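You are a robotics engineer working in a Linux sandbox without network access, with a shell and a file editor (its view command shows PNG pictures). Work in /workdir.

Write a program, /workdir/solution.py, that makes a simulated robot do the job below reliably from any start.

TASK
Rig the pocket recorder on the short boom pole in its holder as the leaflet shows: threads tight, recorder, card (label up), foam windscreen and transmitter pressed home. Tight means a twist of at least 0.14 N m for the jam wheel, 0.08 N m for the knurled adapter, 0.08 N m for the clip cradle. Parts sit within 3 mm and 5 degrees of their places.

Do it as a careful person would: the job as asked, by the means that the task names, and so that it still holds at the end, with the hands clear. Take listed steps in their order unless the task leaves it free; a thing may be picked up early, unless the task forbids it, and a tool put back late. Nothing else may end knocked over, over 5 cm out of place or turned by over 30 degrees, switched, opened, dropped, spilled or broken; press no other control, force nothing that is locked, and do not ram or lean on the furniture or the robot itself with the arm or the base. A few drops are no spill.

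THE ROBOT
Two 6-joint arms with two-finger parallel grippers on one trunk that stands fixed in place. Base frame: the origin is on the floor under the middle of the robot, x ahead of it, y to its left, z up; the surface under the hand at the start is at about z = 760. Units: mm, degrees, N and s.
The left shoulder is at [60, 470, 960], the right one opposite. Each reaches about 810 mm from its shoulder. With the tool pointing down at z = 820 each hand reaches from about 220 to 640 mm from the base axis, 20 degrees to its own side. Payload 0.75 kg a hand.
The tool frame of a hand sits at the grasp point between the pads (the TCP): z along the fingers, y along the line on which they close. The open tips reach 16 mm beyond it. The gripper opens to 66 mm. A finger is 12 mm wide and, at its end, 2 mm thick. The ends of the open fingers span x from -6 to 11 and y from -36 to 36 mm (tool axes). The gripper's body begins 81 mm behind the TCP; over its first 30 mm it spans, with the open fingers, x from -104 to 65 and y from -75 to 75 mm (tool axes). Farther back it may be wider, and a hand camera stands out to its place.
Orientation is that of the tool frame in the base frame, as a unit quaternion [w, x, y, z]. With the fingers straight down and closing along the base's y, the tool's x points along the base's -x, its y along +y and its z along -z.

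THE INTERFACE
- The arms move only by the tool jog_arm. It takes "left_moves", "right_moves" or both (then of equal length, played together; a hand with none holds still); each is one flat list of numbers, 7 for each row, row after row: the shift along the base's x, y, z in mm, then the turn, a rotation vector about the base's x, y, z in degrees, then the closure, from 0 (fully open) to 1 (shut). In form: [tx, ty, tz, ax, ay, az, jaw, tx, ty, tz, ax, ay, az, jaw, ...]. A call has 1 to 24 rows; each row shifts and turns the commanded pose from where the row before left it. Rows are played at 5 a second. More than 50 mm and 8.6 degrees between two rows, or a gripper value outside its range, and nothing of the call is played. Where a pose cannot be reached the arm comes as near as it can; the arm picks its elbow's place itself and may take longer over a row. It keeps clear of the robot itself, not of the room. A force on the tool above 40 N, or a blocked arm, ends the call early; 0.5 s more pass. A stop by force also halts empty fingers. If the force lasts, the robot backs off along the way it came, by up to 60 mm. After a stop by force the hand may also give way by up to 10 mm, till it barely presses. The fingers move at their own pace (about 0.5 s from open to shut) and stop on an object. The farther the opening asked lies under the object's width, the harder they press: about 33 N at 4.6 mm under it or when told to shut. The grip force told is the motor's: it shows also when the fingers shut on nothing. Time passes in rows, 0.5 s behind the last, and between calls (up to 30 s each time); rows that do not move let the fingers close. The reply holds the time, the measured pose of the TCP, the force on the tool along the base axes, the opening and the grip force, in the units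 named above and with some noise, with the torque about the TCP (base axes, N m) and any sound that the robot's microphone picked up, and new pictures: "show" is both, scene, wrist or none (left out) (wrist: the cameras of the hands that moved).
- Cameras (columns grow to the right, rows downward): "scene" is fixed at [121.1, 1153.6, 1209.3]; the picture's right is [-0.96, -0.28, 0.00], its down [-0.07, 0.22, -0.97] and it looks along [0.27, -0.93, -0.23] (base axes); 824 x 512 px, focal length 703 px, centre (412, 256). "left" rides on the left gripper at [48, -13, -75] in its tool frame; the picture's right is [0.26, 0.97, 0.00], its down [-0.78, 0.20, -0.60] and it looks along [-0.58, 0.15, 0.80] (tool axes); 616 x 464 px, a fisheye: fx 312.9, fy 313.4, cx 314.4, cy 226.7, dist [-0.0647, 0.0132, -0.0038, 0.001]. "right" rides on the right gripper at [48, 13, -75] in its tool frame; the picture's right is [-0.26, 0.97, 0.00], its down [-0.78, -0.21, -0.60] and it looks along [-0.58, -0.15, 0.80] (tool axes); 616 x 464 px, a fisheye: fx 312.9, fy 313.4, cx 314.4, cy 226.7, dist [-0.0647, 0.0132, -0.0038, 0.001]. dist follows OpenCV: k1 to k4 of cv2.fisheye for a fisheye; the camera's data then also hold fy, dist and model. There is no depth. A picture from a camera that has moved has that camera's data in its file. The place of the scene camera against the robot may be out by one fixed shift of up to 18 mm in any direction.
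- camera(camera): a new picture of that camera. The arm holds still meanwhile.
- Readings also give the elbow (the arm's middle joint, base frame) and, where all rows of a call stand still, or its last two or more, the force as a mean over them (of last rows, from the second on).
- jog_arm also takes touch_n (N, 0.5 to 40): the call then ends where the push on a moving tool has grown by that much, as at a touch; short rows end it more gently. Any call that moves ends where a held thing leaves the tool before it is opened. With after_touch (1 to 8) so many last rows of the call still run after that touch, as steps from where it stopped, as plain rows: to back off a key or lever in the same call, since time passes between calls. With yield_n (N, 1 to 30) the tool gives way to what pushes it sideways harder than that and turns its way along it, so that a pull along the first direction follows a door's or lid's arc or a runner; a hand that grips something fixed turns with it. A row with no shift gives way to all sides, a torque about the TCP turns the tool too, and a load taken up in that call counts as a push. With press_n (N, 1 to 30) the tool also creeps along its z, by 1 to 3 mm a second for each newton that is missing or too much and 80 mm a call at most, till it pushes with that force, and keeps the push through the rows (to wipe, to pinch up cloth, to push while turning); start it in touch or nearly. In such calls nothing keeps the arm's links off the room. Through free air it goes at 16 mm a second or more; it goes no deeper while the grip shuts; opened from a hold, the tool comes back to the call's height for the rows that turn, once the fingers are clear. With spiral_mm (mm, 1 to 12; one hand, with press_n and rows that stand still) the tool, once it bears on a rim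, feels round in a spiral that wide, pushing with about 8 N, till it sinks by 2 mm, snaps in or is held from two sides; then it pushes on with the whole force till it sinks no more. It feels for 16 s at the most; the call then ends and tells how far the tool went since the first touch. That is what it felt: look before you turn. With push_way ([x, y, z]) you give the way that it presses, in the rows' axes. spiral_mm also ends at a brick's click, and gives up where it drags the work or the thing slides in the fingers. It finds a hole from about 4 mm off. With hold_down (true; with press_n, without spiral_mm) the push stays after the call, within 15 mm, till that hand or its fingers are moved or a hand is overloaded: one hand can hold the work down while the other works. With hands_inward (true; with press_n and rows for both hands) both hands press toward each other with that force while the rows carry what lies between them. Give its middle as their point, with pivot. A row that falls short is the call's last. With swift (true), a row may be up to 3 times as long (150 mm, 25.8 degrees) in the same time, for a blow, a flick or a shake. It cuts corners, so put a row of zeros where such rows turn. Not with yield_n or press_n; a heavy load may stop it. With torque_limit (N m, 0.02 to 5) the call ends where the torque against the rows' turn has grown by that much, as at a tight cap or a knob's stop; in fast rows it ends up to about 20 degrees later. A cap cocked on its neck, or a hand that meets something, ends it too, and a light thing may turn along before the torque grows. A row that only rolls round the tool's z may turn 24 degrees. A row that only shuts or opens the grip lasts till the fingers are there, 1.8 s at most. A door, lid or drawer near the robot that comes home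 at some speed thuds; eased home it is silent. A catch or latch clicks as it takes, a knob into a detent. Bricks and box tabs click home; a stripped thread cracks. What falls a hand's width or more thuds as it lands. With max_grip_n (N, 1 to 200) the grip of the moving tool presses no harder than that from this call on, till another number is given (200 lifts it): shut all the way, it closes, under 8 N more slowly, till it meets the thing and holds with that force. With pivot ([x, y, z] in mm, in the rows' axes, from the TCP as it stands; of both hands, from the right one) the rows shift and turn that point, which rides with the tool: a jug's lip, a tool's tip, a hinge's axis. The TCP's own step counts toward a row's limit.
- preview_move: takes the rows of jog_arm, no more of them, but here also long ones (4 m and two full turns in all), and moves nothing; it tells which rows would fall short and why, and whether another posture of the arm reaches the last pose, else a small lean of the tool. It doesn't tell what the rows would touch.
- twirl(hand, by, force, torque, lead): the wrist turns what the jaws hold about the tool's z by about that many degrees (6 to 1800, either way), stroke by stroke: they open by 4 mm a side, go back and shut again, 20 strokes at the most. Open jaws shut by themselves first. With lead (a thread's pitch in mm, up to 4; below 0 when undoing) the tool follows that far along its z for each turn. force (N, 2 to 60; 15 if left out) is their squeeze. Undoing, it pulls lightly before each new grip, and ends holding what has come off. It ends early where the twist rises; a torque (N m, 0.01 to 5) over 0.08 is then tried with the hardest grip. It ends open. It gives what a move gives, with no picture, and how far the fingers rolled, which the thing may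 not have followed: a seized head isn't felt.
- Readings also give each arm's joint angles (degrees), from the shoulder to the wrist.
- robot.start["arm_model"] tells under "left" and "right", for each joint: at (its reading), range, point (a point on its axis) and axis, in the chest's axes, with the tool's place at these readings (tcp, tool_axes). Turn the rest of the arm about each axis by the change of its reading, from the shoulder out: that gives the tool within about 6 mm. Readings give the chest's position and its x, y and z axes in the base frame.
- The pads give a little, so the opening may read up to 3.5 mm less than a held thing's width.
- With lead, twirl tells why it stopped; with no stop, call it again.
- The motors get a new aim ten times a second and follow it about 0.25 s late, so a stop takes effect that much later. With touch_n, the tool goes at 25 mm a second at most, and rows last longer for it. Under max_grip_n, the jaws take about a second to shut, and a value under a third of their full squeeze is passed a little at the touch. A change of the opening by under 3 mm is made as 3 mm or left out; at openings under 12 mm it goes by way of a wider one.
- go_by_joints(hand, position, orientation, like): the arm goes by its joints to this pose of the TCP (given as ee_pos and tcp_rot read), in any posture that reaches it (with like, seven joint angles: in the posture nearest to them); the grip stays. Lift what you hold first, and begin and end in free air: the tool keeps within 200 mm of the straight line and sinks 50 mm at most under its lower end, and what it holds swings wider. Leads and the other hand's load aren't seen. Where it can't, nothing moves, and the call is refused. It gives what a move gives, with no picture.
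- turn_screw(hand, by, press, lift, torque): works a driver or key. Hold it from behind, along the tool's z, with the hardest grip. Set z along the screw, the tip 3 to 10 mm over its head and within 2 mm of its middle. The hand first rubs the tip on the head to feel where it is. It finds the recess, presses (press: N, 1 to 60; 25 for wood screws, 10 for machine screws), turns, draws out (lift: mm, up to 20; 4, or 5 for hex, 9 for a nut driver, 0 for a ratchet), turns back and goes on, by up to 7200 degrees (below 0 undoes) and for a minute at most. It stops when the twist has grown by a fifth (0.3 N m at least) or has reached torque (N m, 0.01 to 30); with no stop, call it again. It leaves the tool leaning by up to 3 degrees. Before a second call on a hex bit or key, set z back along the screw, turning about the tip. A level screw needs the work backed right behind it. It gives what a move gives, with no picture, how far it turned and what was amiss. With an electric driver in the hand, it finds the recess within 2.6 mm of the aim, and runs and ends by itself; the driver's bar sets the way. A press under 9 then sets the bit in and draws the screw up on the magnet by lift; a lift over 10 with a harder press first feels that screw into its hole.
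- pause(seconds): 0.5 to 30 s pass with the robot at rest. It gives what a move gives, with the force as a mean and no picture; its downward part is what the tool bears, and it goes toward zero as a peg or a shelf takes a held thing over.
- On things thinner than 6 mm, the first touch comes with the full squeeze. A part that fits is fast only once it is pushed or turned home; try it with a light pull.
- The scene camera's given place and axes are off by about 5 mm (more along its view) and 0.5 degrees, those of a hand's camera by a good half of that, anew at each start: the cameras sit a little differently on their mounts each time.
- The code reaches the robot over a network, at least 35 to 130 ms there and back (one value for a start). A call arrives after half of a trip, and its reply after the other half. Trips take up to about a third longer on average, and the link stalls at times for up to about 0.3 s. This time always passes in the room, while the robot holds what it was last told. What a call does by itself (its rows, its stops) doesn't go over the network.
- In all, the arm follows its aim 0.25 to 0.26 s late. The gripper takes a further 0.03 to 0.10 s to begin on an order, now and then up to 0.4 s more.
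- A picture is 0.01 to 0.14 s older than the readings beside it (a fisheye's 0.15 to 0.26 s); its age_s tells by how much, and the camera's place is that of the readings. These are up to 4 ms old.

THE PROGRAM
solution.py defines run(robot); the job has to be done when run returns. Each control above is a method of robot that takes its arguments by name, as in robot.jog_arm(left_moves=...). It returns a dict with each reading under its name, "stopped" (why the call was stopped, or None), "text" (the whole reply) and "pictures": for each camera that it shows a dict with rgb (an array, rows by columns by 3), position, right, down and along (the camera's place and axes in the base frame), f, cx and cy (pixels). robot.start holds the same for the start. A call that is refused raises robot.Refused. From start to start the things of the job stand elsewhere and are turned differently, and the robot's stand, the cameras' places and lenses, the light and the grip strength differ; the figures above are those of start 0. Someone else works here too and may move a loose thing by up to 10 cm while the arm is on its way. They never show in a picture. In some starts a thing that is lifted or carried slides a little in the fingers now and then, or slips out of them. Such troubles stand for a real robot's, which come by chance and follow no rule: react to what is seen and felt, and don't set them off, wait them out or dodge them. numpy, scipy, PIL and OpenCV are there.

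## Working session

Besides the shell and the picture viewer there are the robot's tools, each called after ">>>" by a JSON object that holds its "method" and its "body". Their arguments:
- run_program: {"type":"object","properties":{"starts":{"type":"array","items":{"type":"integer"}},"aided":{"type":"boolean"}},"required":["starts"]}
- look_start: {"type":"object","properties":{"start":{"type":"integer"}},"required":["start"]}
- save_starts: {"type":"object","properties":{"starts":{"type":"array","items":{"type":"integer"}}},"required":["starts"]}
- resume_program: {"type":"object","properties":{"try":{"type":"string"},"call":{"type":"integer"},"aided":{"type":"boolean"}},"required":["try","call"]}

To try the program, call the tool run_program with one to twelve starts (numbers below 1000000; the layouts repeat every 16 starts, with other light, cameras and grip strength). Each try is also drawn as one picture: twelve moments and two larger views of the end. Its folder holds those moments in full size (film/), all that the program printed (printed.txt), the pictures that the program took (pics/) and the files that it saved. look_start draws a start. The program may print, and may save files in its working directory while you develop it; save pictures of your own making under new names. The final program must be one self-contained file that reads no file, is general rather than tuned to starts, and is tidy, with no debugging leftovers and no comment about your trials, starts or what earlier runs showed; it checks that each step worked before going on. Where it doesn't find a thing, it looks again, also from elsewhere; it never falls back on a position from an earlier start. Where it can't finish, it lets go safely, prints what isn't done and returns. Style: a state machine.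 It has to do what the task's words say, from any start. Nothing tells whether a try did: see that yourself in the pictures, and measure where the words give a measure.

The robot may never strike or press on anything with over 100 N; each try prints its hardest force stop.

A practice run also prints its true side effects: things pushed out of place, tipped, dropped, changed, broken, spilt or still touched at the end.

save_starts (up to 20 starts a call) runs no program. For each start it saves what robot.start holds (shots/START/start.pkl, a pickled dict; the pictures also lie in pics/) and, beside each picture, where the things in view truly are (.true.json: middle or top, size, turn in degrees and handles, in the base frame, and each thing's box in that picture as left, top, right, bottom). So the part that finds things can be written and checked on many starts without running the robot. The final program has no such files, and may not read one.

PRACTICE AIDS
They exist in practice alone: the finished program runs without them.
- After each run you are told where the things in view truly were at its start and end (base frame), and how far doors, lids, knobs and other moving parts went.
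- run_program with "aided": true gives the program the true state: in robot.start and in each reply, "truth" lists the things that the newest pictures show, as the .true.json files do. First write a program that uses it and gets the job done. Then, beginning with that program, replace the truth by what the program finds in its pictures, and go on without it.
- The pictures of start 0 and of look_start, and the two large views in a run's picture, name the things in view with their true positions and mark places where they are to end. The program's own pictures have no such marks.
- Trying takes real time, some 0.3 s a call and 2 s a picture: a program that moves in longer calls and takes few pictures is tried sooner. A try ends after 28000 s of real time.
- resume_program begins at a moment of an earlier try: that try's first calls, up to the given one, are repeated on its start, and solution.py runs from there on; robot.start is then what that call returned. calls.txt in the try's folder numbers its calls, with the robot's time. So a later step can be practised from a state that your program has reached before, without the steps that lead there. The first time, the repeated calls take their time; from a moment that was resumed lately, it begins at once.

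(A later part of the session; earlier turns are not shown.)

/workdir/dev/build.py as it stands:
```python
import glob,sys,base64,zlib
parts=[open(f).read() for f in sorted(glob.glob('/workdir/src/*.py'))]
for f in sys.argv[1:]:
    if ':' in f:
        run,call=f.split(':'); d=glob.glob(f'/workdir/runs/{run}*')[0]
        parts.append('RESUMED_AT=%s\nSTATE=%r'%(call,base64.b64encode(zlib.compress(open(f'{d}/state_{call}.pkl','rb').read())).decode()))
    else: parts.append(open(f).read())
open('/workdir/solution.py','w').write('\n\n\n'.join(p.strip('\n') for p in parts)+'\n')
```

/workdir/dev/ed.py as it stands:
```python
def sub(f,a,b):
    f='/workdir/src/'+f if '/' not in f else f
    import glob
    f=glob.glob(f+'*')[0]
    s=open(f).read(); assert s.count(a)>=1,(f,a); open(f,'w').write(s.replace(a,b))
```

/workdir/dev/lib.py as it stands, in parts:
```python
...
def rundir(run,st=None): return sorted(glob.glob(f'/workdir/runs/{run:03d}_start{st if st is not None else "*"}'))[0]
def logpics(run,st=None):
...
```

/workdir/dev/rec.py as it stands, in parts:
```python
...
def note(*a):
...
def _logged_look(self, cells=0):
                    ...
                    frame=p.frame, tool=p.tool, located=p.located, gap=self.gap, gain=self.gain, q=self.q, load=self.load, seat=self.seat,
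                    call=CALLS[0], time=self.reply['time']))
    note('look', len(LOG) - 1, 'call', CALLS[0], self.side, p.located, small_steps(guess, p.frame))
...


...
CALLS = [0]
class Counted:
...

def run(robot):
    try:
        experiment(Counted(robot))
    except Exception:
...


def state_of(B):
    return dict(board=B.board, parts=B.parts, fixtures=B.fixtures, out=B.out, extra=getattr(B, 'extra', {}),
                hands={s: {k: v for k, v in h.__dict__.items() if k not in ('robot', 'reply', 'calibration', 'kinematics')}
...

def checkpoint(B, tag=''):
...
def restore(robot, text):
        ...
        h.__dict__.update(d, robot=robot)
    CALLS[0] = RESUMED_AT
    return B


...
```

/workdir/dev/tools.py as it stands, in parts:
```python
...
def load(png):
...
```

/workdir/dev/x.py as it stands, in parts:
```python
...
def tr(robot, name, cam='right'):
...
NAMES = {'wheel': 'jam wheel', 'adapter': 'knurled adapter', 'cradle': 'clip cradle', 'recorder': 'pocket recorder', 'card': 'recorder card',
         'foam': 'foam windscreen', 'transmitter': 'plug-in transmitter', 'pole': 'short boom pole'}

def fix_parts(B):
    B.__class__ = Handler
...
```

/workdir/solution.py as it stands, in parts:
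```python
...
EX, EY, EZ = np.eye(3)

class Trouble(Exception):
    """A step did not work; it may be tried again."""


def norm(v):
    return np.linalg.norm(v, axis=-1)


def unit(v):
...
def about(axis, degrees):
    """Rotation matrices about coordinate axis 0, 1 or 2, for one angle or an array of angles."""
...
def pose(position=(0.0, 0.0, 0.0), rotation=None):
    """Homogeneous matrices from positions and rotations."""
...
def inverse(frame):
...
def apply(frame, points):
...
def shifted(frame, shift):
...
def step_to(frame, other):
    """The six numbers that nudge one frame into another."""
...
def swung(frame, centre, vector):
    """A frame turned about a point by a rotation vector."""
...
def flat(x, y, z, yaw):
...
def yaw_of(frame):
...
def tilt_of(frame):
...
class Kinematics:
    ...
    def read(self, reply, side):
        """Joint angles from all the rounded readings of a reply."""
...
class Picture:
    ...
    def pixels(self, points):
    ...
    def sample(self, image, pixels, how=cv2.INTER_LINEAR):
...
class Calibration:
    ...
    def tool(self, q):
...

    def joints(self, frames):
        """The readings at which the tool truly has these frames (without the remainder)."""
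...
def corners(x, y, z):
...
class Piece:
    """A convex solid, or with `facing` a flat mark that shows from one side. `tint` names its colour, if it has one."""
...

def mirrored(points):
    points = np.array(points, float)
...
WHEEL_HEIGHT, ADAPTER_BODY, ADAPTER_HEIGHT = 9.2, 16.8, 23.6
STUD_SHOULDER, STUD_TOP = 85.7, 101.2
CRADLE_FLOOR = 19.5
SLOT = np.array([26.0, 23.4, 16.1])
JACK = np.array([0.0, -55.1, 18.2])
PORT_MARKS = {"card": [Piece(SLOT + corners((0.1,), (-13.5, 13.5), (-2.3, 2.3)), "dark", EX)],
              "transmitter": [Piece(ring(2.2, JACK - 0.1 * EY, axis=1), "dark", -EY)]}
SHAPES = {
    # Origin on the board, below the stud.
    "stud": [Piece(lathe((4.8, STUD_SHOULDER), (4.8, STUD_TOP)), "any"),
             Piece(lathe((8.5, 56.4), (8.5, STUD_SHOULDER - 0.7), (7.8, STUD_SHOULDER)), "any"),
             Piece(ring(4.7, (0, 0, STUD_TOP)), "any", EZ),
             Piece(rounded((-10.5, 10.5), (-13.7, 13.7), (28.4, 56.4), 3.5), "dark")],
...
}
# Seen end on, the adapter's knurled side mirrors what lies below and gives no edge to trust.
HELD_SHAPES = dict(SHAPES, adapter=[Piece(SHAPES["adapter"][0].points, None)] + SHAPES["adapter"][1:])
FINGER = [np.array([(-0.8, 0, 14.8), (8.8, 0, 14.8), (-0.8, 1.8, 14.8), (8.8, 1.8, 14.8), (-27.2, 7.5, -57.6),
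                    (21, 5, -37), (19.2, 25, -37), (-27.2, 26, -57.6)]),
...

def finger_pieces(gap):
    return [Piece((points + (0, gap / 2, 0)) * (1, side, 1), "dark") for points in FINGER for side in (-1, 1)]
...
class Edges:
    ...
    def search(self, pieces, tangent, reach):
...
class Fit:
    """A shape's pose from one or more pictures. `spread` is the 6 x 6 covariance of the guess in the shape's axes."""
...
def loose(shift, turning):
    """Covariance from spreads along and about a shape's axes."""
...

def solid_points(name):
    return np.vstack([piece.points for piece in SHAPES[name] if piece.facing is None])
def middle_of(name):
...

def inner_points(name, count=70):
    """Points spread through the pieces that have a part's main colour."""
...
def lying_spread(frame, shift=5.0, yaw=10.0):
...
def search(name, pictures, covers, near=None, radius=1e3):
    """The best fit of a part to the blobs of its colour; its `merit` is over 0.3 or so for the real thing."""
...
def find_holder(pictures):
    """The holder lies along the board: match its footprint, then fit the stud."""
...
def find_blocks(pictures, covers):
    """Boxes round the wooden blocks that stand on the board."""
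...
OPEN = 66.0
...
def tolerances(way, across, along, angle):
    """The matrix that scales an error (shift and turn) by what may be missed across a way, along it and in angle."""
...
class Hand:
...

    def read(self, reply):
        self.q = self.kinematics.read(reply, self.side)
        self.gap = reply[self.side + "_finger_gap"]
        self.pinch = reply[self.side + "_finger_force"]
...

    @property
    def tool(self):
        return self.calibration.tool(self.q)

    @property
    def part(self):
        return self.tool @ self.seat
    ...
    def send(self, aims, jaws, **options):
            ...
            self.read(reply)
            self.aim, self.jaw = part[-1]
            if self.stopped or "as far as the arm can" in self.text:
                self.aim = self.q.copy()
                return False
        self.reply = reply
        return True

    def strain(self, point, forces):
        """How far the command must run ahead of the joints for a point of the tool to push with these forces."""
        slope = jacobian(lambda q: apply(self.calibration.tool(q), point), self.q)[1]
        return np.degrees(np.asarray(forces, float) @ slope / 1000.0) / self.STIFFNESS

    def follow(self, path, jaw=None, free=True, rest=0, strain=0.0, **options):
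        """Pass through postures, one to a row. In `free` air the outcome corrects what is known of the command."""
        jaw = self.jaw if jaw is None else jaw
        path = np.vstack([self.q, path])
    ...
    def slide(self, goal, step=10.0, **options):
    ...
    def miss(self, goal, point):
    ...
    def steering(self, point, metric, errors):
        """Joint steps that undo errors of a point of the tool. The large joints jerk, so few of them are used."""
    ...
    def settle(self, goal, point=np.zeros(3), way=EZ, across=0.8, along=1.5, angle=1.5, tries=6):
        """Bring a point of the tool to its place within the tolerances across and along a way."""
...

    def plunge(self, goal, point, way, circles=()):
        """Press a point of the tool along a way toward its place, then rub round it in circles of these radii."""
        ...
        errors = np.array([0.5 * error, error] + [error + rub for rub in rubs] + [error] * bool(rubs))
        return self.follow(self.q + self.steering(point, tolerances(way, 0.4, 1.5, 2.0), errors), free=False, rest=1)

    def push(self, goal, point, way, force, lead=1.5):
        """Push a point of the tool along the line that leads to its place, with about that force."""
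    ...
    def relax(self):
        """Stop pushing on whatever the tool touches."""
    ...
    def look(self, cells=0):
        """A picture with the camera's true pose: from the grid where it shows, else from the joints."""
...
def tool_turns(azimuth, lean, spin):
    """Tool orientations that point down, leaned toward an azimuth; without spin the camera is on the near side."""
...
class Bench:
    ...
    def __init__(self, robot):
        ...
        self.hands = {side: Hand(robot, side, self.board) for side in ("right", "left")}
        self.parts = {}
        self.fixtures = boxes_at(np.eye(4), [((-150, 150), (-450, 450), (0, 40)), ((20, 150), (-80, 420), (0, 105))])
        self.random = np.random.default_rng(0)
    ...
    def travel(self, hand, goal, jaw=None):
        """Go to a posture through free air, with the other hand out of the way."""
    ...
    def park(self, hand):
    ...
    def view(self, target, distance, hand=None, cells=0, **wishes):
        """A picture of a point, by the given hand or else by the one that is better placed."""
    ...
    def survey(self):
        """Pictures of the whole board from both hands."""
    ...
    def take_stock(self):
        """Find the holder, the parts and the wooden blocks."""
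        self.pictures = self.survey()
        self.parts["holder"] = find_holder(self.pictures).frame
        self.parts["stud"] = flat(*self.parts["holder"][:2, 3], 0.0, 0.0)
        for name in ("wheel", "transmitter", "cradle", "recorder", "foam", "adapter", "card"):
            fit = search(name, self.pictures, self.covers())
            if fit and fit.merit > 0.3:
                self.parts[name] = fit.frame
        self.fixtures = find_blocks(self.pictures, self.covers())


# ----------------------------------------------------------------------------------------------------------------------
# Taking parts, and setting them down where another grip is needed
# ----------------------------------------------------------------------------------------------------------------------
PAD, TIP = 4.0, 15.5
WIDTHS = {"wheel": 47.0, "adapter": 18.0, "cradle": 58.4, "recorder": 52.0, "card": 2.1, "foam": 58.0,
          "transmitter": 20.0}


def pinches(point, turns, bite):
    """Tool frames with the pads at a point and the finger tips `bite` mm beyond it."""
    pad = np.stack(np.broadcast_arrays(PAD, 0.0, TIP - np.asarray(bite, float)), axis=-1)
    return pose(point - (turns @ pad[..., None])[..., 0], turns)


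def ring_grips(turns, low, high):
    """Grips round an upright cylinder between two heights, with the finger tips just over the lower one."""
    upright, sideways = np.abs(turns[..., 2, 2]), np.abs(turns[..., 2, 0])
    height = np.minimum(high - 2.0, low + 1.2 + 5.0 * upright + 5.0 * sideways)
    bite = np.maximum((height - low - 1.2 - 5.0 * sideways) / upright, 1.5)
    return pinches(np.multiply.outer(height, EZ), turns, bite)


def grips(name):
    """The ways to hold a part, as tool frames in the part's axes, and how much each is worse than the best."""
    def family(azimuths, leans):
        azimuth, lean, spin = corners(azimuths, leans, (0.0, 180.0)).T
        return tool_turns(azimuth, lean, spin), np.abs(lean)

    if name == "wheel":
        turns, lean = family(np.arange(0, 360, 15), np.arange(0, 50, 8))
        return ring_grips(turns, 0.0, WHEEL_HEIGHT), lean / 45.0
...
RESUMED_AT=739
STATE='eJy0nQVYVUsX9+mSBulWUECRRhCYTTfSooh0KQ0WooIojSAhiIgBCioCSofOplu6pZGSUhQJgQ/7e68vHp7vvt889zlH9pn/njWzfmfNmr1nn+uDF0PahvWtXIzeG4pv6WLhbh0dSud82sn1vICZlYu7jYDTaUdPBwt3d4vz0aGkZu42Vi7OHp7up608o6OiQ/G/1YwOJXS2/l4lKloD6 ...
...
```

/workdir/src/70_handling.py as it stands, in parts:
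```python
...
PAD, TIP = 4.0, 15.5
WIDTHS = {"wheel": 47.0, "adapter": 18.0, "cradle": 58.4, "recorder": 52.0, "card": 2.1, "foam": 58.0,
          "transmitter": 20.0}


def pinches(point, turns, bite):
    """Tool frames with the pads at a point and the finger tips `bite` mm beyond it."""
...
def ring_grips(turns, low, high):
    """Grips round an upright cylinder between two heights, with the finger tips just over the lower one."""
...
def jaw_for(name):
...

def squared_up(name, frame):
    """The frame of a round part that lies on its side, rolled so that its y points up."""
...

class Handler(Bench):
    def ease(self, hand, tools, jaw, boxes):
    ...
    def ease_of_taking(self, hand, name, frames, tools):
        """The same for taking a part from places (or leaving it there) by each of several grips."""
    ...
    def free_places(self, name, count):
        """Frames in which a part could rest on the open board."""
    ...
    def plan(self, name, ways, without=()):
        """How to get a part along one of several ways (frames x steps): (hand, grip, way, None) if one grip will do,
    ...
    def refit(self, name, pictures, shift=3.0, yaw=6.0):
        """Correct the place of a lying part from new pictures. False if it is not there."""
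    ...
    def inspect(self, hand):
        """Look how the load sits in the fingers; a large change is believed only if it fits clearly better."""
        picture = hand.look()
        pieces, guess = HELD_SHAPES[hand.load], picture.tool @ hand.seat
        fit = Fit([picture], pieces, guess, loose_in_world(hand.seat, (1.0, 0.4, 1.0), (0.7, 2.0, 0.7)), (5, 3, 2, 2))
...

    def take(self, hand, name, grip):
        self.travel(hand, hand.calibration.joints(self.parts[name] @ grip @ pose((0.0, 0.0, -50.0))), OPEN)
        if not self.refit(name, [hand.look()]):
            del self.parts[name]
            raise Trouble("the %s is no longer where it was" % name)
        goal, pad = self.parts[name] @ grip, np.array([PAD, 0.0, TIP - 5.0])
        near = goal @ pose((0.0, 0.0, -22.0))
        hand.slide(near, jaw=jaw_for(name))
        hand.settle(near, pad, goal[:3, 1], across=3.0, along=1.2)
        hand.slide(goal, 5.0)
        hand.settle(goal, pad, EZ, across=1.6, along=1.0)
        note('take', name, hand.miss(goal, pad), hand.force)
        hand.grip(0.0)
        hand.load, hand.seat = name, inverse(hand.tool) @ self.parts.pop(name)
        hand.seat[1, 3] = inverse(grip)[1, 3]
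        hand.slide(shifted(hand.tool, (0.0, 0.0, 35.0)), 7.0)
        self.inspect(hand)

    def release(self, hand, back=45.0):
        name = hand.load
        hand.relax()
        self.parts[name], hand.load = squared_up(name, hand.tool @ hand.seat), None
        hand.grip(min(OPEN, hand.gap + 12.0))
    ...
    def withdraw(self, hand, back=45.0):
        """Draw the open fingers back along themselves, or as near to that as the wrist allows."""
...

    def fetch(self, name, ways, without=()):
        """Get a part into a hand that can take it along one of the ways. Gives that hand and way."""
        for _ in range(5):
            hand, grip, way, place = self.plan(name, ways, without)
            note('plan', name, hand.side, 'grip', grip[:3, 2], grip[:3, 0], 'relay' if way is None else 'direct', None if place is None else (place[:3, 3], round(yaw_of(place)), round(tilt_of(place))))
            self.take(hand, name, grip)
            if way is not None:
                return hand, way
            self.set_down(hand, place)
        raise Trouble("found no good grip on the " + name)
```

View /tmp/a.png

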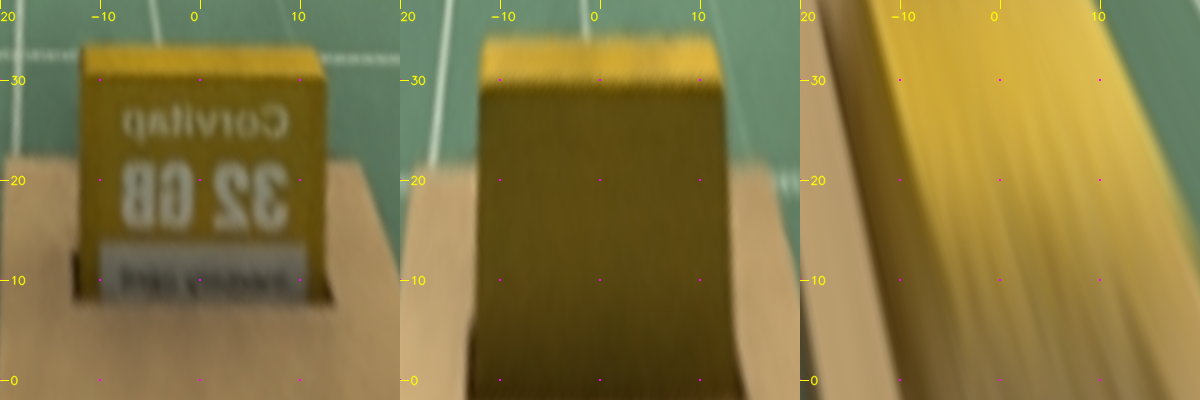

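```bash
cd /workdir/dev; cat > /tmp/edit1.py <<'EOF'
from ed import sub
sub('10','''class Trouble(Exception):
    """A step did not work; it may be tried again."""
''','''class Trouble(Exception):
    """A step did not work; it may be tried again."""


class Dropped(Trouble):
    """The load has left the fingers."""
''')
sub('40','''def mirrored(points):''','''def moved(pieces, frame):
    return [Piece(apply(frame, piece.points), piece.tint, None if piece.facing is None else frame[:3, :3] @ piece.facing)
            for piece in pieces]


def mirrored(points):''')
sub('40','''# Seen end on, the adapter's knurled side mirrors what lies below and gives no edge to trust.
HELD_SHAPES = dict(SHAPES, adapter=[Piece(SHAPES["adapter"][0].points, None)] + SHAPES["adapter"][1:])
''','''WIDTHS = {"wheel": 47.0, "adapter": 18.0, "cradle": 58.4, "recorder": 52.0, "card": 2.1, "foam": 58.0,
          "transmitter": 20.0}
''')
sub('40','''def finger_pieces(gap):''','''def held_pieces(name, gap):
    """Foam squashes in the grip; seen end on, the adapter's knurled side mirrors what lies below and gives no edge."""
    if name == "foam":
        return moved(SHAPES[name], np.diag([min(1.0, (gap + 1.4) / WIDTHS[name]), 1.0, 1.0, 1.0]))
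    if name == "adapter":
        return [Piece(SHAPES[name][0].points, None)] + SHAPES[name][1:]
    return SHAPES[name]


def finger_pieces(gap):''')
sub('55','''            self.aim, self.jaw = part[-1]
            if self.stopped or "as far as the arm can" in self.text:
                self.aim = self.q.copy()
                return False
        self.reply = reply
        return True
''','''            self.aim, self.jaw = part[-1]
            cut_short = self.stopped or "as far as the arm can" in self.text
            if cut_short:
                self.aim = self.q.copy()
            if self.load and not self.holds(self.load):
                raise Dropped("the %s slipped out of the fingers" % self.load)
            if cut_short:
                return False
        return True

    def holds(self, name):
        """Whether the opening of the shut fingers is that for a part."""
        least = {"card": 0.4, "foam": 22.0}.get(name, WIDTHS[name] - 6.0)
        return least < self.gap < WIDTHS[name] + 3.5
''')
sub('55','''    def joints(self, frames):''','''    @property
    def twist(self):
        """The torque against a clockwise turn about the vertical, with the friction of the last joint."""
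        return (self.moment @ self.tool[:3, 2]) / self.tool[2, 2]

    def joints(self, frames):''')
sub('55','''    def plunge(self, goal, point, way, circles=()):''','''    def plunge(self, goal, point, way, circles=(), force=0.0):''')
sub('55','''        return self.follow(self.q + self.steering(point, tolerances(way, 0.4, 1.5, 2.0), errors), free=False, rest=1)
''','''        return self.follow(self.q + self.steering(point, tolerances(way, 0.4, 1.5, 2.0), errors), free=False, rest=1,
                           strain=self.strain(point, force * way))
''')
sub('55','''    def read(self, reply):
''','''    def read(self, reply):
        self.time = reply["time"]
''')
sub('70','''WIDTHS = {"wheel": 47.0, "adapter": 18.0, "cradle": 58.4, "recorder": 52.0, "card": 2.1, "foam": 58.0,
          "transmitter": 20.0}
''','''SQUEEZES = {"foam": 15.0}
''')
sub('70','HELD_SHAPES[hand.load]','held_pieces(hand.load, hand.gap)')
sub('60','''        self.pictures = self.survey()
        self.parts["holder"] = find_holder(self.pictures).frame
        self.parts["stud"] = flat(*self.parts["holder"][:2, 3], 0.0, 0.0)
        for name in ("wheel", "transmitter", "cradle", "recorder", "foam", "adapter", "card"):
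            fit = search(name, self.pictures, self.covers())
            if fit and fit.merit > 0.3:
                self.parts[name] = fit.frame
        self.fixtures = find_blocks(self.pictures, self.covers())''','''        pictures = self.survey()
        holder = find_holder(pictures)
        note('holder', holder.frame[:3, 3], round(holder.quality, 2), len(pictures))
        if holder.quality < 0.2:
            raise Trouble("the pole's holder was not found")
        self.parts = {"holder": holder.frame, "stud": flat(*holder.frame[:2, 3], 0.0, 0.0)}
        for name in ("wheel", "transmitter", "cradle", "recorder", "foam", "adapter", "card"):
            fit = search(name, pictures, self.covers())
            note('stock', name, fit and (fit.frame[:3, 3], round(fit.merit, 2)))
            if fit and fit.merit > 0.3:
                self.parts[name] = fit.frame
        self.fixtures = find_blocks(pictures, self.covers())

    def views(self, target, distance, count=2, earlier=(), **wishes):
        """Pictures of a point from different sides."""
        pictures = list(earlier)
        for _ in range(count):
            pictures.append(self.view(target, distance, unlike=[picture.frame[:3, 3] for picture in pictures], **wishes))
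        return pictures

    def find(self, name):
        """Look for a loose part: where it was last, then round that place, then all over the board."""
        def found(pictures, near=None, radius=1e3):
            fit = search(name, pictures, self.covers(name), near, radius)
            note('find', name, radius, fit and (fit.frame[:3, 3], round(yaw_of(fit.frame)), round(tilt_of(fit.frame)), round(fit.merit, 2)))
            if fit and fit.merit > 0.3:
                self.parts[name] = squared_up(name, fit.frame)
            return fit and fit.merit > 0.3

        for _ in range(3):
            if name in self.parts:
                spot = apply(self.parts[name], middle_of(name))
                pictures = self.views(spot, 175.0, without=(name,))
                if found(pictures, spot, 35.0):
                    return self.find_front(name)
                if found(self.views(spot, 290.0, 3, pictures, elevation=70.0, without=(name,)), spot, 200.0):
                    continue
                del self.parts[name]
            found(self.survey())
        raise Trouble("the %s was not found" % name)

    def find_front(self, name):
        """The outlines of foam and card do not tell where the mouth and the label are: look at one side for them."""
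        if name not in FRONTS:
            return
        spots, facing, shows = FRONTS[name]
        for _ in range(3):
            frame = self.parts[name]
            picture = self.view(apply(frame, spots.mean(axis=0)), 150.0, toward=-frame[:3, :3] @ facing - 0.9 * EZ,
                                without=(name,))
            frame = Fit([picture], SHAPES[name][:1], frame, lying_spread(frame, 2.0, 3.0), covers=self.covers(name)).frame
            share = shows(picture.sample(picture.soft, picture.pixels(apply(frame, spots)))).mean()
            note('front', name, round(share, 2))
            if share > 0.12:
                return
            frame = self.parts[name]
            self.parts[name] = swung(frame, apply(frame, middle_of(name)), 180.0 * unit(np.cross(facing, EX)) @ frame[:3, :3].T)
        raise Trouble("the front of the %s was not seen" % name)''')
sub('48','''def solid_points(name):''','''# Points on the front of a part, the way that they face, and the colours that show only there.
FRONTS = {"card": (corners(np.arange(-8, 9), (1.05,), np.arange(14, 28)), EY, lambda c: c[:, 2] > 0.55 * c[:, 1]),
          "foam": (corners(np.arange(-14, 15, 2), np.arange(2, 10), (0,)), -EZ, lambda c: c[:, 1] < 22.0)}


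def solid_points(name):''')
s=open('/workdir/src/70_handling.py').read()
a=s.index('def squared_up'); b=s.index('class Handler')
sq=s[a:b]; open('/workdir/src/70_handling.py','w').write(s[:a]+s[b:])
sub('48','def inner_points',sq+'def inner_points')
s=open('/workdir/src/70_handling.py').read()
a=s.index('    def take(self'); b=s.index('    def release(')
s=s[:a]+'''    def take(self, hand, name, grip):
        """Close the fingers on a part where a last picture shows it."""
        self.travel(hand, hand.calibration.joints(self.parts[name] @ grip @ pose((0.0, 0.0, -50.0))), OPEN)
        if not self.refit(name, [hand.look()]):
            raise Trouble("the %s is no longer where it was" % name)
        goal, pad = self.parts[name] @ grip, np.array([PAD, 0.0, TIP - 5.0])
        near = goal @ pose((0.0, 0.0, -22.0))
        hand.slide(near, jaw=jaw_for(name))
        hand.settle(near, pad, goal[:3, 1], across=3.0, along=1.2)
        hand.slide(goal, 5.0)
        hand.settle(goal, pad, EZ, across=1.6, along=1.0)
        note('take', name, hand.miss(goal, pad), hand.force)
        if norm(hand.miss(goal, pad)[:3]) > 5.0:
            raise Trouble("the fingers did not get round the " + name)
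        hand.grip(0.0, SQUEEZES.get(name, 200.0))
        if not hand.holds(name):
            raise Trouble("the fingers missed the " + name)
        hand.load, hand.seat = name, inverse(hand.tool) @ self.parts.pop(name)
        hand.seat[1, 3] = inverse(grip)[1, 3]
        self.holds[name] = hand, grip

'''+s[b:]
a=s.index('    def fetch(')
s=s[:a]+'''    def fetch(self, name, ways, without=()):
        """Get a part into a hand that can take it along one of the ways. Gives that hand and way."""
        for _ in range(5):
            self.find(name)
            hand, grip, way, place = self.plan(name, ways, without)
            note('plan', name, hand.side, 'grip', grip[:3, 2], grip[:3, 0], 'relay' if way is None else 'direct', None if place is None else (place[:3, 3], round(yaw_of(place)), round(tilt_of(place))))
            self.take(hand, name, grip)
            hand.slide(shifted(hand.tool, (0.0, 0.0, 35.0)), 7.0)
            self.inspect(hand)
            if way is not None:
                return hand, way
            self.set_down(hand, place)
        raise Trouble("found no good grip on the " + name)

    def let_go(self):
        """After trouble: set down what is held, and bring the open hand up into free air."""
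        for side in list(self.out):
            hand = self.hands[side]
            try:
                if hand.load:
                    self.put_away(hand)
            except Trouble:
                pass
            if hand.load:
                self.parts[hand.load], hand.load = hand.part, None
            hand.relax()
            hand.grip(min(OPEN, hand.gap + 12.0))
            self.withdraw(hand)
            hand.grip(OPEN)

    def put_away(self, hand):
        name = hand.load
        places = self.free_places(name, 400)
        ease = self.ease_of_taking(hand, name, places, inverse(hand.seat)[None])[:, 0]
        self.set_down(hand, places[np.argmax(ease - 0.004 * norm(places[:, :3, 3] - hand.part[:3, 3]))])
'''
open('/workdir/src/70_handling.py','w').write(s)
sub('60','''        self.parts = {}
''','''        self.parts, self.holds = {}, {}
''')
EOF
python /tmp/edit1.py 2>&1 || PYTHONPATH=. python /tmp/edit1.py
cat > ../src/80_rigging.py <<'EOF'
# ----------------------------------------------------------------------------------------------------------------------
# The threads
# ----------------------------------------------------------------------------------------------------------------------
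class Thread:
    """Heights of a part's lower face: on the screw's end, where the thread begins, and when it is tight."""

    def __init__(self, rim, home, turns, pitch):
        self.rim, self.home, self.pitch = rim, home, pitch
        self.entry = home + turns * pitch


ADAPTER_HOME = STUD_SHOULDER + WHEEL_HEIGHT
THREADS = {"wheel": Thread(STUD_TOP, STUD_SHOULDER, 4, 1.59),
           "adapter": Thread(STUD_TOP, ADAPTER_HOME, 3, 1.59),
           "cradle": Thread(ADAPTER_HOME + ADAPTER_HEIGHT + 0.3, ADAPTER_HOME + ADAPTER_BODY, 4, 1.27)}
TWISTS = {"wheel": 0.25, "adapter": 0.12}
CRADLE_YAW, FIRST_TURN = 180.0, 60.0
CRANK_SPOT = np.array([-22.0, -37.0, CRADLE_FLOOR + 7.5])
CRANK_FORCE = 12.0


class Screwer(Handler):
    def on_stud(self, height, yaw=0.0, offset=(0.0, 0.0)):
        return flat(*(self.parts["stud"][:2, 3] + offset), height, yaw)

    def measure_stud(self, below):
        """Find the stud's axis from close by, with the parts that are tight on it."""
        pieces = SHAPES["stud"][("adapter" in below):]
        for name in below:
            pieces = pieces + moved(SHAPES[name], pose(THREADS[name].home * EZ))
        pictures = []
        for _ in range(3):
            pictures = self.views(self.on_stud(98.0)[:3, 3], 140.0, 2, pictures, elevation=35.0, without=("stud", *below))
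            fit = Fit(pictures, pieces, self.on_stud(0.0), loose((2.0, 2.0, 0.5), (0.1, 0.1, 0.5)))
            note('stud', fit.frame[:3, 3], round(fit.quality, 2))
            if fit.quality > 0.25:
                self.parts["stud"] = flat(*fit.frame[:2, 3], 0.0, 0.0)
                return
        raise Trouble("the stud was not seen")

    def start_thread(self, name):
        """Set a part on the screw's end and turn it till a light pull shows that it has caught."""
        thread = THREADS[name]
        below = list(THREADS)[:list(THREADS).index(name)]
        self.measure_stud(below)
        steps = ((thread.rim + 25.0, 0.0), (thread.rim, 0.0), (thread.entry, FIRST_TURN / 2), (thread.entry, FIRST_TURN))
        yaws = [CRADLE_YAW] if name == "cradle" else np.arange(0.0, 360.0, 15.0)
        hand, way = self.fetch(name, np.array([[self.on_stud(z, yaw - turned) for z, turned in steps] for yaw in yaws]))

        def at(height, turned=0.0, offset=(0.0, 0.0)):
            return self.on_stud(height, yaw_of(way[0]) - turned, offset) @ inverse(hand.seat)

        first = max(thread.entry, thread.rim - 2.5)
        self.travel(hand, hand.calibration.joints(at(thread.rim + 18.0)))
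        for attempt in range(6):
            offset = self.random.normal(0.0, 0.3 * attempt, 2)
            self.inspect(hand)
            hand.slide(at(thread.rim + 6.0), 4.0)
            hand.settle(at(thread.rim + 3.5, 0.0, offset), hand.seat[:3, 3], across=0.5, along=1.5)
            sh(hand, 'over')
            for circles in ((), (2.4,), (2.4, 3.6)):
                hand.plunge(at(first - 1.5, 0.0, offset), hand.seat[:3, 3], -EZ, circles)
                self.inspect(hand)
                sh(hand, 'plunged')
                if hand.part[2, 3] < (first + 1.0 if circles else thread.rim - 2.5):
                    break
            offset = hand.part[:2, 3] - self.parts["stud"][:2, 3]
            if hand.part[2, 3] < thread.rim + 0.3:
                for _ in range(4 * (first > thread.entry)):
                    hand.push(at(thread.entry, 0.0, offset), hand.seat[:3, 3], -EZ, 1.0, lead=3.0)
                    sh(hand, 'sunk')
                    if hand.part[2, 3] < thread.entry + 1.0:
                        break
                low = max(thread.entry, hand.part[2, 3] - 2.0) - 1.5
                hand.follow(hand.joints(np.array([at(low, turned, offset) for turned in np.linspace(0, FIRST_TURN, 11)])),
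                            free=False)
                sh(hand, 'turned')
                low = hand.part[2, 3]
                hand.plunge(shifted(hand.tool, 7.0 * EZ), hand.seat[:3, 3], EZ)
                self.inspect(hand)
                sh(hand, 'pulled')
                if hand.part[2, 3] < min(low + 3.0, thread.entry + 3.5):
                    self.parts["stud"] = shifted(self.parts["stud"], np.r_[0.5 * offset, 0.0])
                    self.release(hand)
                    self.parts[name] = self.on_stud(thread.entry, yaw_of(self.parts[name]))
                    return
            hand.slide(shifted(hand.tool, (thread.rim + 10.0 - hand.part[2, 3]) * EZ), 4.0)
            hand.slide(at(thread.rim + 12.0))
        raise Trouble("the %s did not catch its thread" % name)

    def measure_height(self, name):
        """Look at a part on the stud from the side, and tell how far it stands over its seat."""
        frame, pictures = self.parts[name], []
        for _ in range(2):
            pictures = self.views(apply(frame, middle_of(name)), 150.0, 2, pictures, elevation=35.0,
                                  without=("stud", *THREADS))
            fit = Fit(pictures, SHAPES[name], frame, loose((1.5, 1.5, 3.0), (0.3, 0.3, 8.0)), (14, 10, 7, 5, 3, 2, 2))
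            note('height', name, fit.frame[:3, 3], round(yaw_of(fit.frame), 1), round(fit.quality, 2))
            if fit.quality > 0.3:
                self.parts[name] = flat(*fit.frame[:3, 3], yaw_of(fit.frame))
                return fit.frame[2, 3] - THREADS[name].home
        raise Trouble("the %s was not seen on the stud" % name)

    def sweep(self, name):
        """The hand and the tool frames of the best clockwise stroke round a part that is down on the stud."""
        azimuths = -7.5 * np.arange(48 + 20)
        boxes, best = self.boxes(name, "stud"), (-np.inf, None, None)
        centre = self.on_stud(THREADS[name].home)
        for hand in self.hands.values():
            for lean, spin, _ in corners(np.arange(0, 56, 5), (0, 180), (0,)):
                turns = tool_turns(azimuths, lean, spin)
                tools = centre @ (pinches(4.6 * EZ, turns, 6.5) if name == "wheel" else ring_grips(turns, 1.5, ADAPTER_BODY))
                ease = self.ease(hand, np.stack([tools[:-1], tools[1:]], axis=1), WIDTHS[name] + 13.0, boxes)
                q = hand.calibration.joints(tools)
                ease[np.abs(np.diff(q, axis=0)).max(axis=1) > 20.0] = -np.inf
                for count in (20, 16, 12, 8, 6):
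                    worst = np.lib.stride_tricks.sliding_window_view(ease, count).min(axis=1)
                    for first in np.argsort(-worst)[:6]:
                        score = worst[first] + 0.1 * count - lean / 30.0
                        entry = np.array([tools[first] @ pose((0.0, 0.0, -40.0)), tools[first]])
                        if score > best[0] and np.isfinite(self.ease(hand, entry[None], OPEN, boxes)[0]):
                            best = (score, hand, tools[first:first + count + 1])
        if best[1] is None:
            raise Trouble("no hand can turn the " + name)
        return best[1:]

    def run_down(self, name):
        """Turn wheel or adapter stroke by stroke, till the twist all through a stroke is well over the one asked."""
        thread, pad, wide = THREADS[name], np.array([PAD, 0.0, 10.0]), WIDTHS[name] + 13.0
        hand, stroke = self.sweep(name)
        rise = self.parts[name][2, 3] - thread.home
        note('sweep', name, hand.side, len(stroke) - 1, 'lean', round(180 - tilt_of(stroke[0])), 'rise', rise)
        self.travel(hand, hand.calibration.joints(shifted(stroke[0], rise * EZ) @ pose((0.0, 0.0, -40.0))), wide)
        hand.look()
        hand.slide(shifted(stroke[0], rise * EZ), 6.0)
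        friction = None
        for _ in range(int(2400.0 / 7.5 / (len(stroke) - 1)) + 3):
            tools = shifted(stroke, rise * (1.0 if name == "wheel" else 0.5) * EZ)
            hand.settle(tools[0], pad, across=1.0, along=1.2)
            if friction is not None:
                hand.grip(0.0, 16.0 if name == "wheel" else 200.0)
                if not hand.holds(name):
                    raise Trouble("the fingers missed the " + name)
            twists = []
            for part in np.array_split(tools[1:], 3):
                hand.follow(hand.joints(part), free=friction is None)
                twists.append(hand.twist)
            note('stroke', CALLS[0], np.array2string(np.array(twists), precision=2), hand.gap, hand.force, hand.miss(tools[-1], pad))
            if friction is None:
                friction = np.array(twists)
            else:
                hand.relax()
                hand.grip(wide)
                rise = max(0.0, rise - thread.pitch * 7.5 * (len(stroke) - 1) / 360.0)
                if rise < 1.0 and np.sort(twists - friction)[1] > TWISTS[name]:
                    break
            hand.follow(hand.joints(tools[-2::-1]))
        else:
            raise Trouble("the %s did not come tight" % name)
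        self.parts[name] = self.on_stud(thread.home)
        self.withdraw(hand)
        if self.measure_height(name) > 1.3:
            raise Trouble("the %s is not down on its seat" % name)

    def crank_grip(self):
        """The hand and its orientation with which the shut finger tips best go round the stud."""
        azimuth, lean, spin = corners(np.arange(-90, 91, 15), np.arange(0, 51, 5), (0, 180)).T
        turns = tool_turns(azimuth, lean, spin)
        spots = [apply(self.on_stud(THREADS["cradle"].entry, yaw), CRANK_SPOT) for yaw in range(0, 360, 30)]
        tools = pinches(np.array(spots + [spots[-1] + 30.0 * EZ]), turns[:, None], 0.0)
        boxes = self.boxes("stud", *THREADS)
        scores = {side: self.ease(hand, tools, 0.0, boxes) - lean / 20.0 - spin / 900.0 for side, hand in self.hands.items()}
        side = max(scores, key=lambda side: scores[side].max())
        if not np.isfinite(scores[side].max()):
            raise Trouble("no hand can turn the cradle")
        return self.hands[side], turns[scores[side].argmax()]

    def crank(self):
        """Drive the cradle round with the shut finger tips behind one of its wings, till it stands a firm push."""
        thread, tip = THREADS["cradle"], np.array([PAD, 0.0, TIP - 3.0])
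        top = thread.home + self.measure_height("cradle")
        hand, rotation = self.crank_grip()
        note('crank', hand.side, 'lean', round(180 - tilt_of(pose(rotation=rotation))), 'top', top)
        start = yaw = yaw_of(self.parts["cradle"]) + 25.0

        def at(yaw, above=0.0):
            height = max(thread.home, top + thread.pitch * (yaw - start) / 360.0)
            return pinches(apply(self.on_stud(height + above, yaw), CRANK_SPOT), rotation, 0.0)

        self.travel(hand, hand.calibration.joints(at(yaw, 30.0)), 0.0)
        hand.look()
        hand.settle(at(yaw, 18.0), tip, across=1.5)
        hand.slide(at(yaw), 5.0)
        force = 2.0
        while force <= CRANK_FORCE:
            if start - yaw > 2100.0:
                raise Trouble("the cradle did not come tight")
            yaws = yaw - np.array([0.5, 1.0]) * (12.0 if force == 2.0 else 2.0)
            hand.follow(hand.joints(np.array([at(yaw) for yaw in yaws])), free=False, rest=int(force > 2.0),
                        strain=hand.strain(tip, -force * about(2, yaws)[:, :, 0]))
            here, there = (apply(tool, tip) - self.parts["stud"][:3, 3] for tool in (hand.tool, at(yaw)))
            gone = math.degrees(np.angle(complex(*there[:2]) / complex(*here[:2])))
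            if force > 2.0 or gone < 3.0: note('crank', CALLS[0], round(yaw), round(gone, 1), force, here, hand.force)
            yaw, force = yaw - gone, 2.0 if gone > (3.0 if force == 2.0 else 6.0) else force + 2.5
        hand.relax()
        hand.slide(at(yaw + 14.0), 4.0)
        hand.slide(shifted(hand.tool, 30.0 * EZ))
        self.parts["cradle"] = self.on_stud(thread.home, yaw + 4.0)
        if self.measure_height("cradle") > 1.0:
            raise Trouble("the cradle is not down on its seat")
        self.parts["cradle"][2, 3] = thread.home
EOF
cat > ../src/85_pressing.py <<'EOF'
# ----------------------------------------------------------------------------------------------------------------------
# The push fits
# ----------------------------------------------------------------------------------------------------------------------
class Port:
    """Where a part sits on its host, how far it goes in along its -z, and the hardest push that it is given."""

    def __init__(self, host, home, depth, force):
        self.host, self.home, self.depth, self.force = host, home, depth, force


PORTS = {"recorder": Port("cradle", pose((0.0, 8.5, CRADLE_FLOOR)), 19.0, 28.0),
         "card": Port("recorder", pose(SLOT - 24.4 * EX, np.column_stack([EY, EZ, EX])), 24.4, 12.0),
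         "foam": Port("recorder", pose((0.0, 55.0, 15.0), np.column_stack([-EX, EZ, EY])), 25.0, 15.0),
         "transmitter": Port("recorder", pose(JACK + 13.8 * EY, np.column_stack([EX, EZ, -EY])), 13.8, 16.0)}


class Rigger(Screwer):
    def home(self, name):
        return self.parts[PORTS[name].host] @ PORTS[name].home

    def aimed(self, hand, out, offset=(0.0, 0.0)):
        """The tool frame that holds the load so far out of its home."""
        return self.home(hand.load) @ pose((*offset, out)) @ inverse(hand.seat)

    def out_by(self, hand):
        return (inverse(self.home(hand.load)) @ hand.part)[2, 3]

    def sight(self, hand):
        """Look at the load and at its port in one picture."""
        picture, name = self.inspect(hand), hand.load
        if name in PORT_MARKS:
            seen = picture.tool @ inverse(hand.tool)
            fit = Fit([picture], PORT_MARKS[name], seen @ self.parts["recorder"], loose(1.0, 0.05), (7, 5, 3, 2, 2),
                      [(SHAPES[name], picture.tool @ hand.seat)])
            note('sight', step_to(seen @ self.parts["recorder"], fit.frame), round(fit.quality, 2), round(fit.seen, 2))
            if fit.quality > 0.3:
                self.parts["recorder"] = inverse(seen) @ fit.frame

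    def enter(self, hand):
        """Bring the load into the mouth of its port, feeling round for it where it meets the rim."""
        depth, way = PORTS[hand.load].depth, -self.home(hand.load)[:3, 2]
        self.travel(hand, hand.calibration.joints(self.aimed(hand, depth + 22.0)))
        self.inspect(hand)
        for attempt in range(6):
            offset = self.random.normal(0.0, 0.25 * attempt, 2)
            hand.slide(self.aimed(hand, depth + 11.0), 4.0)
            self.sight(hand)
            hand.settle(self.aimed(hand, depth + 5.0), hand.seat[:3, 3], way, across=0.5, tries=4)
            self.sight(hand)
            hand.settle(self.aimed(hand, depth + 3.0, offset), hand.seat[:3, 3], way, across=0.4, tries=4)
            rel(self, hand, 'near')
            for lead, force, circles in ((2, 0, ()),) * 4 + ((1, 1.5, ()), (1, 3, ()), (1, 3, (1.2,)), (1, 4, (1.2, 2.4)),
                                                             (1, 5, ())):
                hand.plunge(self.aimed(hand, self.out_by(hand) - lead, offset), hand.seat[:3, 3], way, circles, force)
                rel(self, hand, 'enter %g %g' % (force, len(circles)))
                if self.out_by(hand) < depth - 3.0:
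                    self.inspect(hand)
                    if self.out_by(hand) < depth - 2.5:
                        return
            hand.relax()
            hand.plunge(shifted(hand.tool, -8.0 * way), hand.seat[:3, 3], -way)
        raise Trouble("the %s did not go into its place" % hand.load)

    def press(self, hand):
        """Push the load on, harder where it stands, till it snaps or the hardest push moves it no more."""
        port, way = PORTS[hand.load], -self.home(hand.load)[:3, 2]
        force, out = 1.0, self.out_by(hand)
        for _ in range(45):
            before, out = out, hand.push(self.aimed(hand, 0.0), hand.seat[:3, 3], way, force, float(np.clip(out, 1.0, 3.0)))
            rel(self, hand, 'press %g' % force)
            if "heard: snap" in hand.text:
                return True
            if before - out < 0.7:
                force += port.force / 10.0
            if force > port.force:
                break
        return False

    def measure_fit(self, name):
        """Look at a part in its port, and tell how far it stands out of its home."""
        frame, pictures = self.parts[name], []
        spot = apply(frame, 28.0 * EZ if name == "card" else middle_of(name))
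        covers = [] if name == "recorder" else [(SHAPES["recorder"], self.parts["recorder"])]
        for _ in range(2):
            pictures = self.views(spot, 150.0, 2, pictures, elevation=50.0, without=("cradle", "recorder", name))
            fit = Fit(pictures, SHAPES[name], frame, loose((1.5, 1.5, 3.0), 1.5), (14, 10, 7, 5, 3, 2, 2), covers)
            note('fit', name, step_to(self.home(name), fit.frame), round(fit.quality, 2))
            if fit.quality > 0.25:
                self.parts[name] = fit.frame
                return (inverse(self.home(name)) @ fit.frame)[2, 3]
        raise Trouble("the %s was not seen in its place" % name)

    def insert(self, name):
        """Fetch a part and start it in its port."""
        port = PORTS[name]
        way = [self.home(name) @ pose(out * EZ) for out in (port.depth + 22.0, port.depth, 0.0)]
        self.enter(self.fetch(name, np.array([way]), (port.host, "cradle"))[0])

    def press_home(self, name):
        """Press a started part home, taking hold of it anew if need be, and see that it is there."""
        hand, grip = self.holds[name]
        if not hand.load:
            self.take(hand, name, grip)
        snapped = self.press(hand)
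        self.release(hand)
        out = self.measure_fit(name)
        if out > (2.5 if snapped else 1.0):
            raise Trouble("the %s stands %.1f mm out" % (name, out))
EOF
cat > ../src/90_machine.py <<'EOF'
# ----------------------------------------------------------------------------------------------------------------------
# The state machine
# ----------------------------------------------------------------------------------------------------------------------
# State: (what it does, with which part, next state).
STATES = {
    "find the parts": (Rigger.take_stock, (), "start the wheel"),
    "start the wheel": (Rigger.start_thread, ("wheel",), "tighten the wheel"),
    "tighten the wheel": (Rigger.run_down, ("wheel",), "start the adapter"),
    "start the adapter": (Rigger.start_thread, ("adapter",), "tighten the adapter"),
    "tighten the adapter": (Rigger.run_down, ("adapter",), "start the cradle"),
    "start the cradle": (Rigger.start_thread, ("cradle",), "tighten the cradle"),
    "tighten the cradle": (Rigger.crank, (), "set in the recorder"),
    "set in the recorder": (Rigger.insert, ("recorder",), "press the recorder home"),
    "press the recorder home": (Rigger.press_home, ("recorder",), "set in the card"),
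    "set in the card": (Rigger.insert, ("card",), "press the card home"),
    "press the card home": (Rigger.press_home, ("card",), "set on the foam"),
    "set on the foam": (Rigger.insert, ("foam",), "press the foam home"),
    "press the foam home": (Rigger.press_home, ("foam",), "set in the transmitter"),
    "set in the transmitter": (Rigger.insert, ("transmitter",), "press the transmitter home"),
    "press the transmitter home": (Rigger.press_home, ("transmitter",), None),
}
TRIES = 4


def work(rigger, state):
    """Go through the states; a state that fails is tried again. Gives the state that could not be done, if any."""
    failures = dict.fromkeys(STATES, 0)
    while state:
        action, arguments, following = STATES[state]
        enter_state(rigger, state)
        try:
            action(rigger, *arguments)
            state = following
        except Trouble as trouble:
            print("%s: %s" % (state, trouble))
            note('TROUBLE', CALLS[0], state, trouble)
            rigger.let_go()
            failures[state] += 1
            if failures[state] == TRIES:
                return state
    return None


def run(robot):
    rigger = Rigger(robot)
    stuck = work(rigger, "find the parts")
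    for side in list(rigger.out):
        rigger.park(rigger.hands[side])
    print("Not done: " + ", ".join(list(STATES)[list(STATES).index(stuck):]) if stuck else "The recorder is rigged.")
EOF
python - <<'EOF'
import re
s=open('/workdir/dev/rec.py').read()
s=s.replace("time=self.reply['time']","time=self.time")
s=s.replace('''def run(robot):
    try:
        experiment(Counted(robot))''','''_run = run


def experiment(robot):
    ROBOT.append(robot)
    if 'STATE' in globals():
        B = restore(robot, STATE)
        B.__class__ = Rigger
        print('stuck', work(B, B.extra['state']))
        for side in list(B.out): B.park(B.hands[side])
    else:
        _run(robot)


ROBOT = []


def enter_state(B, state):
    B.extra = dict(state=state)
    if CALLS[0] and 'truth' in ROBOT[0].start:
        r = ROBOT[0].camera(camera=list(B.out)[0])
        for t in r.get('truth', []):
            if t['name'] in [NAMES[k] for k in NAMES if k in PREVIOUS[0]]: note('   TRUE', t['name'], t['centre'], t['yaw'], t['tilt'])
    PREVIOUS[0] = state
    checkpoint(B, state + ' t=%d' % max(h.time for h in B.hands.values()))


PREVIOUS = ['']


def run(robot):
    try:
        experiment(Counted(robot))''')
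s=s.replace("out=B.out, extra","out=B.out, holds={k: (h.side, g) for k, (h, g) in B.holds.items()}, extra")
s=s.replace("    CALLS[0] = RESUMED_AT\n","    CALLS[0] = RESUMED_AT\n    B.holds = {k: (B.hands[side], g) for k, (side, g) in s.get('holds', {}).items()}\n")
open('/workdir/dev/rec.py','w').write(s)
s=open('/workdir/dev/x.py').read()
s=s[s.index('def tr('):]
s=s[:s.index('def fix_parts')]+s[s.index('def sh('):]
s+='''

def rel(B, h, tag):
    note(tag, CALLS[0], step_to(B.home(h.load), h.part), 'F', h.force, h.gap)
'''
open('/workdir/dev/x.py','w').write(s)
EOF
python build.py rec.py x.py; python -m pyflakes ../solution.py 2>/dev/null | head; python -c "import ast;ast.parse(open('/workdir/solution.py').read())"; python - <<'EOF'
import sys; sys.path.insert(0,'/workdir/dev')
from lib import *
P=logpics(26)
S=pickle.load(open(rundir(25)+'/state_660.pkl','rb')); f=S['parts']['foam']
sp,fa,sh=FRONTS['foam']
for p in (P[0],P[2]):
    c=p.sample(p.soft,p.pixels(apply(f,sp))); print(np.percentile(c[:,1],[5,25,50,75,95]))
    c=p.sample(p.soft,p.pixels(apply(f,sp*(1,0,0)+(0,21,20)))); print(' top',np.percentile(c[:,1],[5,50,95]))
P=logpics(24)
for p in P[:7]:
  for fl in (f,swung(f,apply(f,middle_of('foam')),180*EZ)):
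    px=p.pixels(apply(fl,sp))
    if p.shows(px).all() and (p.frame[:3,3]-fl[:3,3])@fl[:3,2]<0: print(p.e['call'],np.percentile(p.sample(p.soft,px)[:,1],[5,25,50,75,95]))
EOF
```

```text
Traceback (most recent call last):
  File "/tmp/edit1.py", line 1, in <module>
    from ed import sub
ModuleNotFoundError: No module named 'ed'
[ 5.26  9.91 19.25 26.09 31.8 ]
 top [177.2  179.74 180.98]
[ 59.77  67.09  69.61  73.39 100.11]
 top [103.13 110.35 114.61]
569 [ 99.39 105.38 123.28 141.37 145.71]
582 [ 5.41 10.1  23.45 33.8  42.38]
585 [15.38 21.36 24.67 27.   29.77]
```

```bash
cd /workdir/dev; python - <<'EOF'
from ed import sub
s=open('/workdir/src/48_finding.py').read()
a=s.index('# Points on the front'); b=s.index('def solid_points')
s=s[:a]+'''FRONTS = {"card": (np.array([0.0, 1.05, 21.0]), EY), "foam": (np.zeros(3), -EZ)}


def shows_front(name, picture, frame):
    """Whether the card shows white print, or the foam a mouth that is darker than its lip, on the expected side."""
    def colours(*spans):
        return picture.sample(picture.soft, picture.pixels(apply(frame, FRONTS[name][0] + corners(*spans))))

    if name == "card":
        face = colours(np.arange(-8, 9), (0,), np.arange(-7, 7))
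        note('front', np.mean(face[:, 2] > 0.55 * face[:, 1]))
        return np.mean(face[:, 2] > 0.55 * face[:, 1]) > 0.1
    mouth, lip = (np.median(colours(np.arange(-14, 15, 2), rows, (0,))) for rows in (np.arange(-2, 10), (-14, -15, -16)))
    note('front', mouth, lip)
    return mouth < 0.7 * lip


'''+s[b:]
open('/workdir/src/48_finding.py','w').write(s)
s=open('/workdir/src/60_bench.py').read()
a=s.index('        spots, facing, shows = FRONTS[name]'); b=s.index('        raise Trouble("the front')
s=s[:a]+'''        spot, facing = FRONTS[name]
        for _ in range(4):
            frame = self.parts[name]
            picture = self.view(apply(frame, spot), 150.0, toward=-frame[:3, :3] @ facing - 0.8 * EZ, without=(name,))
            fit = Fit([picture], SHAPES[name][:1], frame, lying_spread(frame, 1.5, 3.0), covers=self.covers(name))
            if shows_front(name, picture, fit.frame):
                return
            self.parts[name] = swung(frame, apply(frame, middle_of(name)), 180.0 * frame[:3, :3] @ np.cross(facing, EX))
'''+s[b:]
open('/workdir/src/60_bench.py','w').write(s)
EOF
python - <<'EOF'
import sys; sys.path.insert(0,'/workdir/dev')
from lib import *
S=pickle.load(open(rundir(25)+'/state_660.pkl','rb')); f=S['parts']['foam']
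P=logpics(26); Q=logpics(24)
for p in (P[0],P[2],Q[5],Q[6]): print(shows_front('foam',p,f))
print(shows_front('foam',Q[2],swung(f,apply(f,middle_of('foam')),180*EZ)))
c=pickle.load(open(rundir(23)+'/state_557.pkl','rb'))['parts']['card']
print(shows_front('card',Q[3],c),shows_front('card',Q[4],swung(c,c[:3,3],180*EZ)))
EOF
python build.py rec.py x.py
```

```text
front 25.284943 42.76803
True
front 70.39798 94.21192
False
front 32.234413 50.61028
True
front 25.3198 44.53002
True
front 125.71048 124.60009
False
front 0.6176470588235294
front 0.0
True False
```

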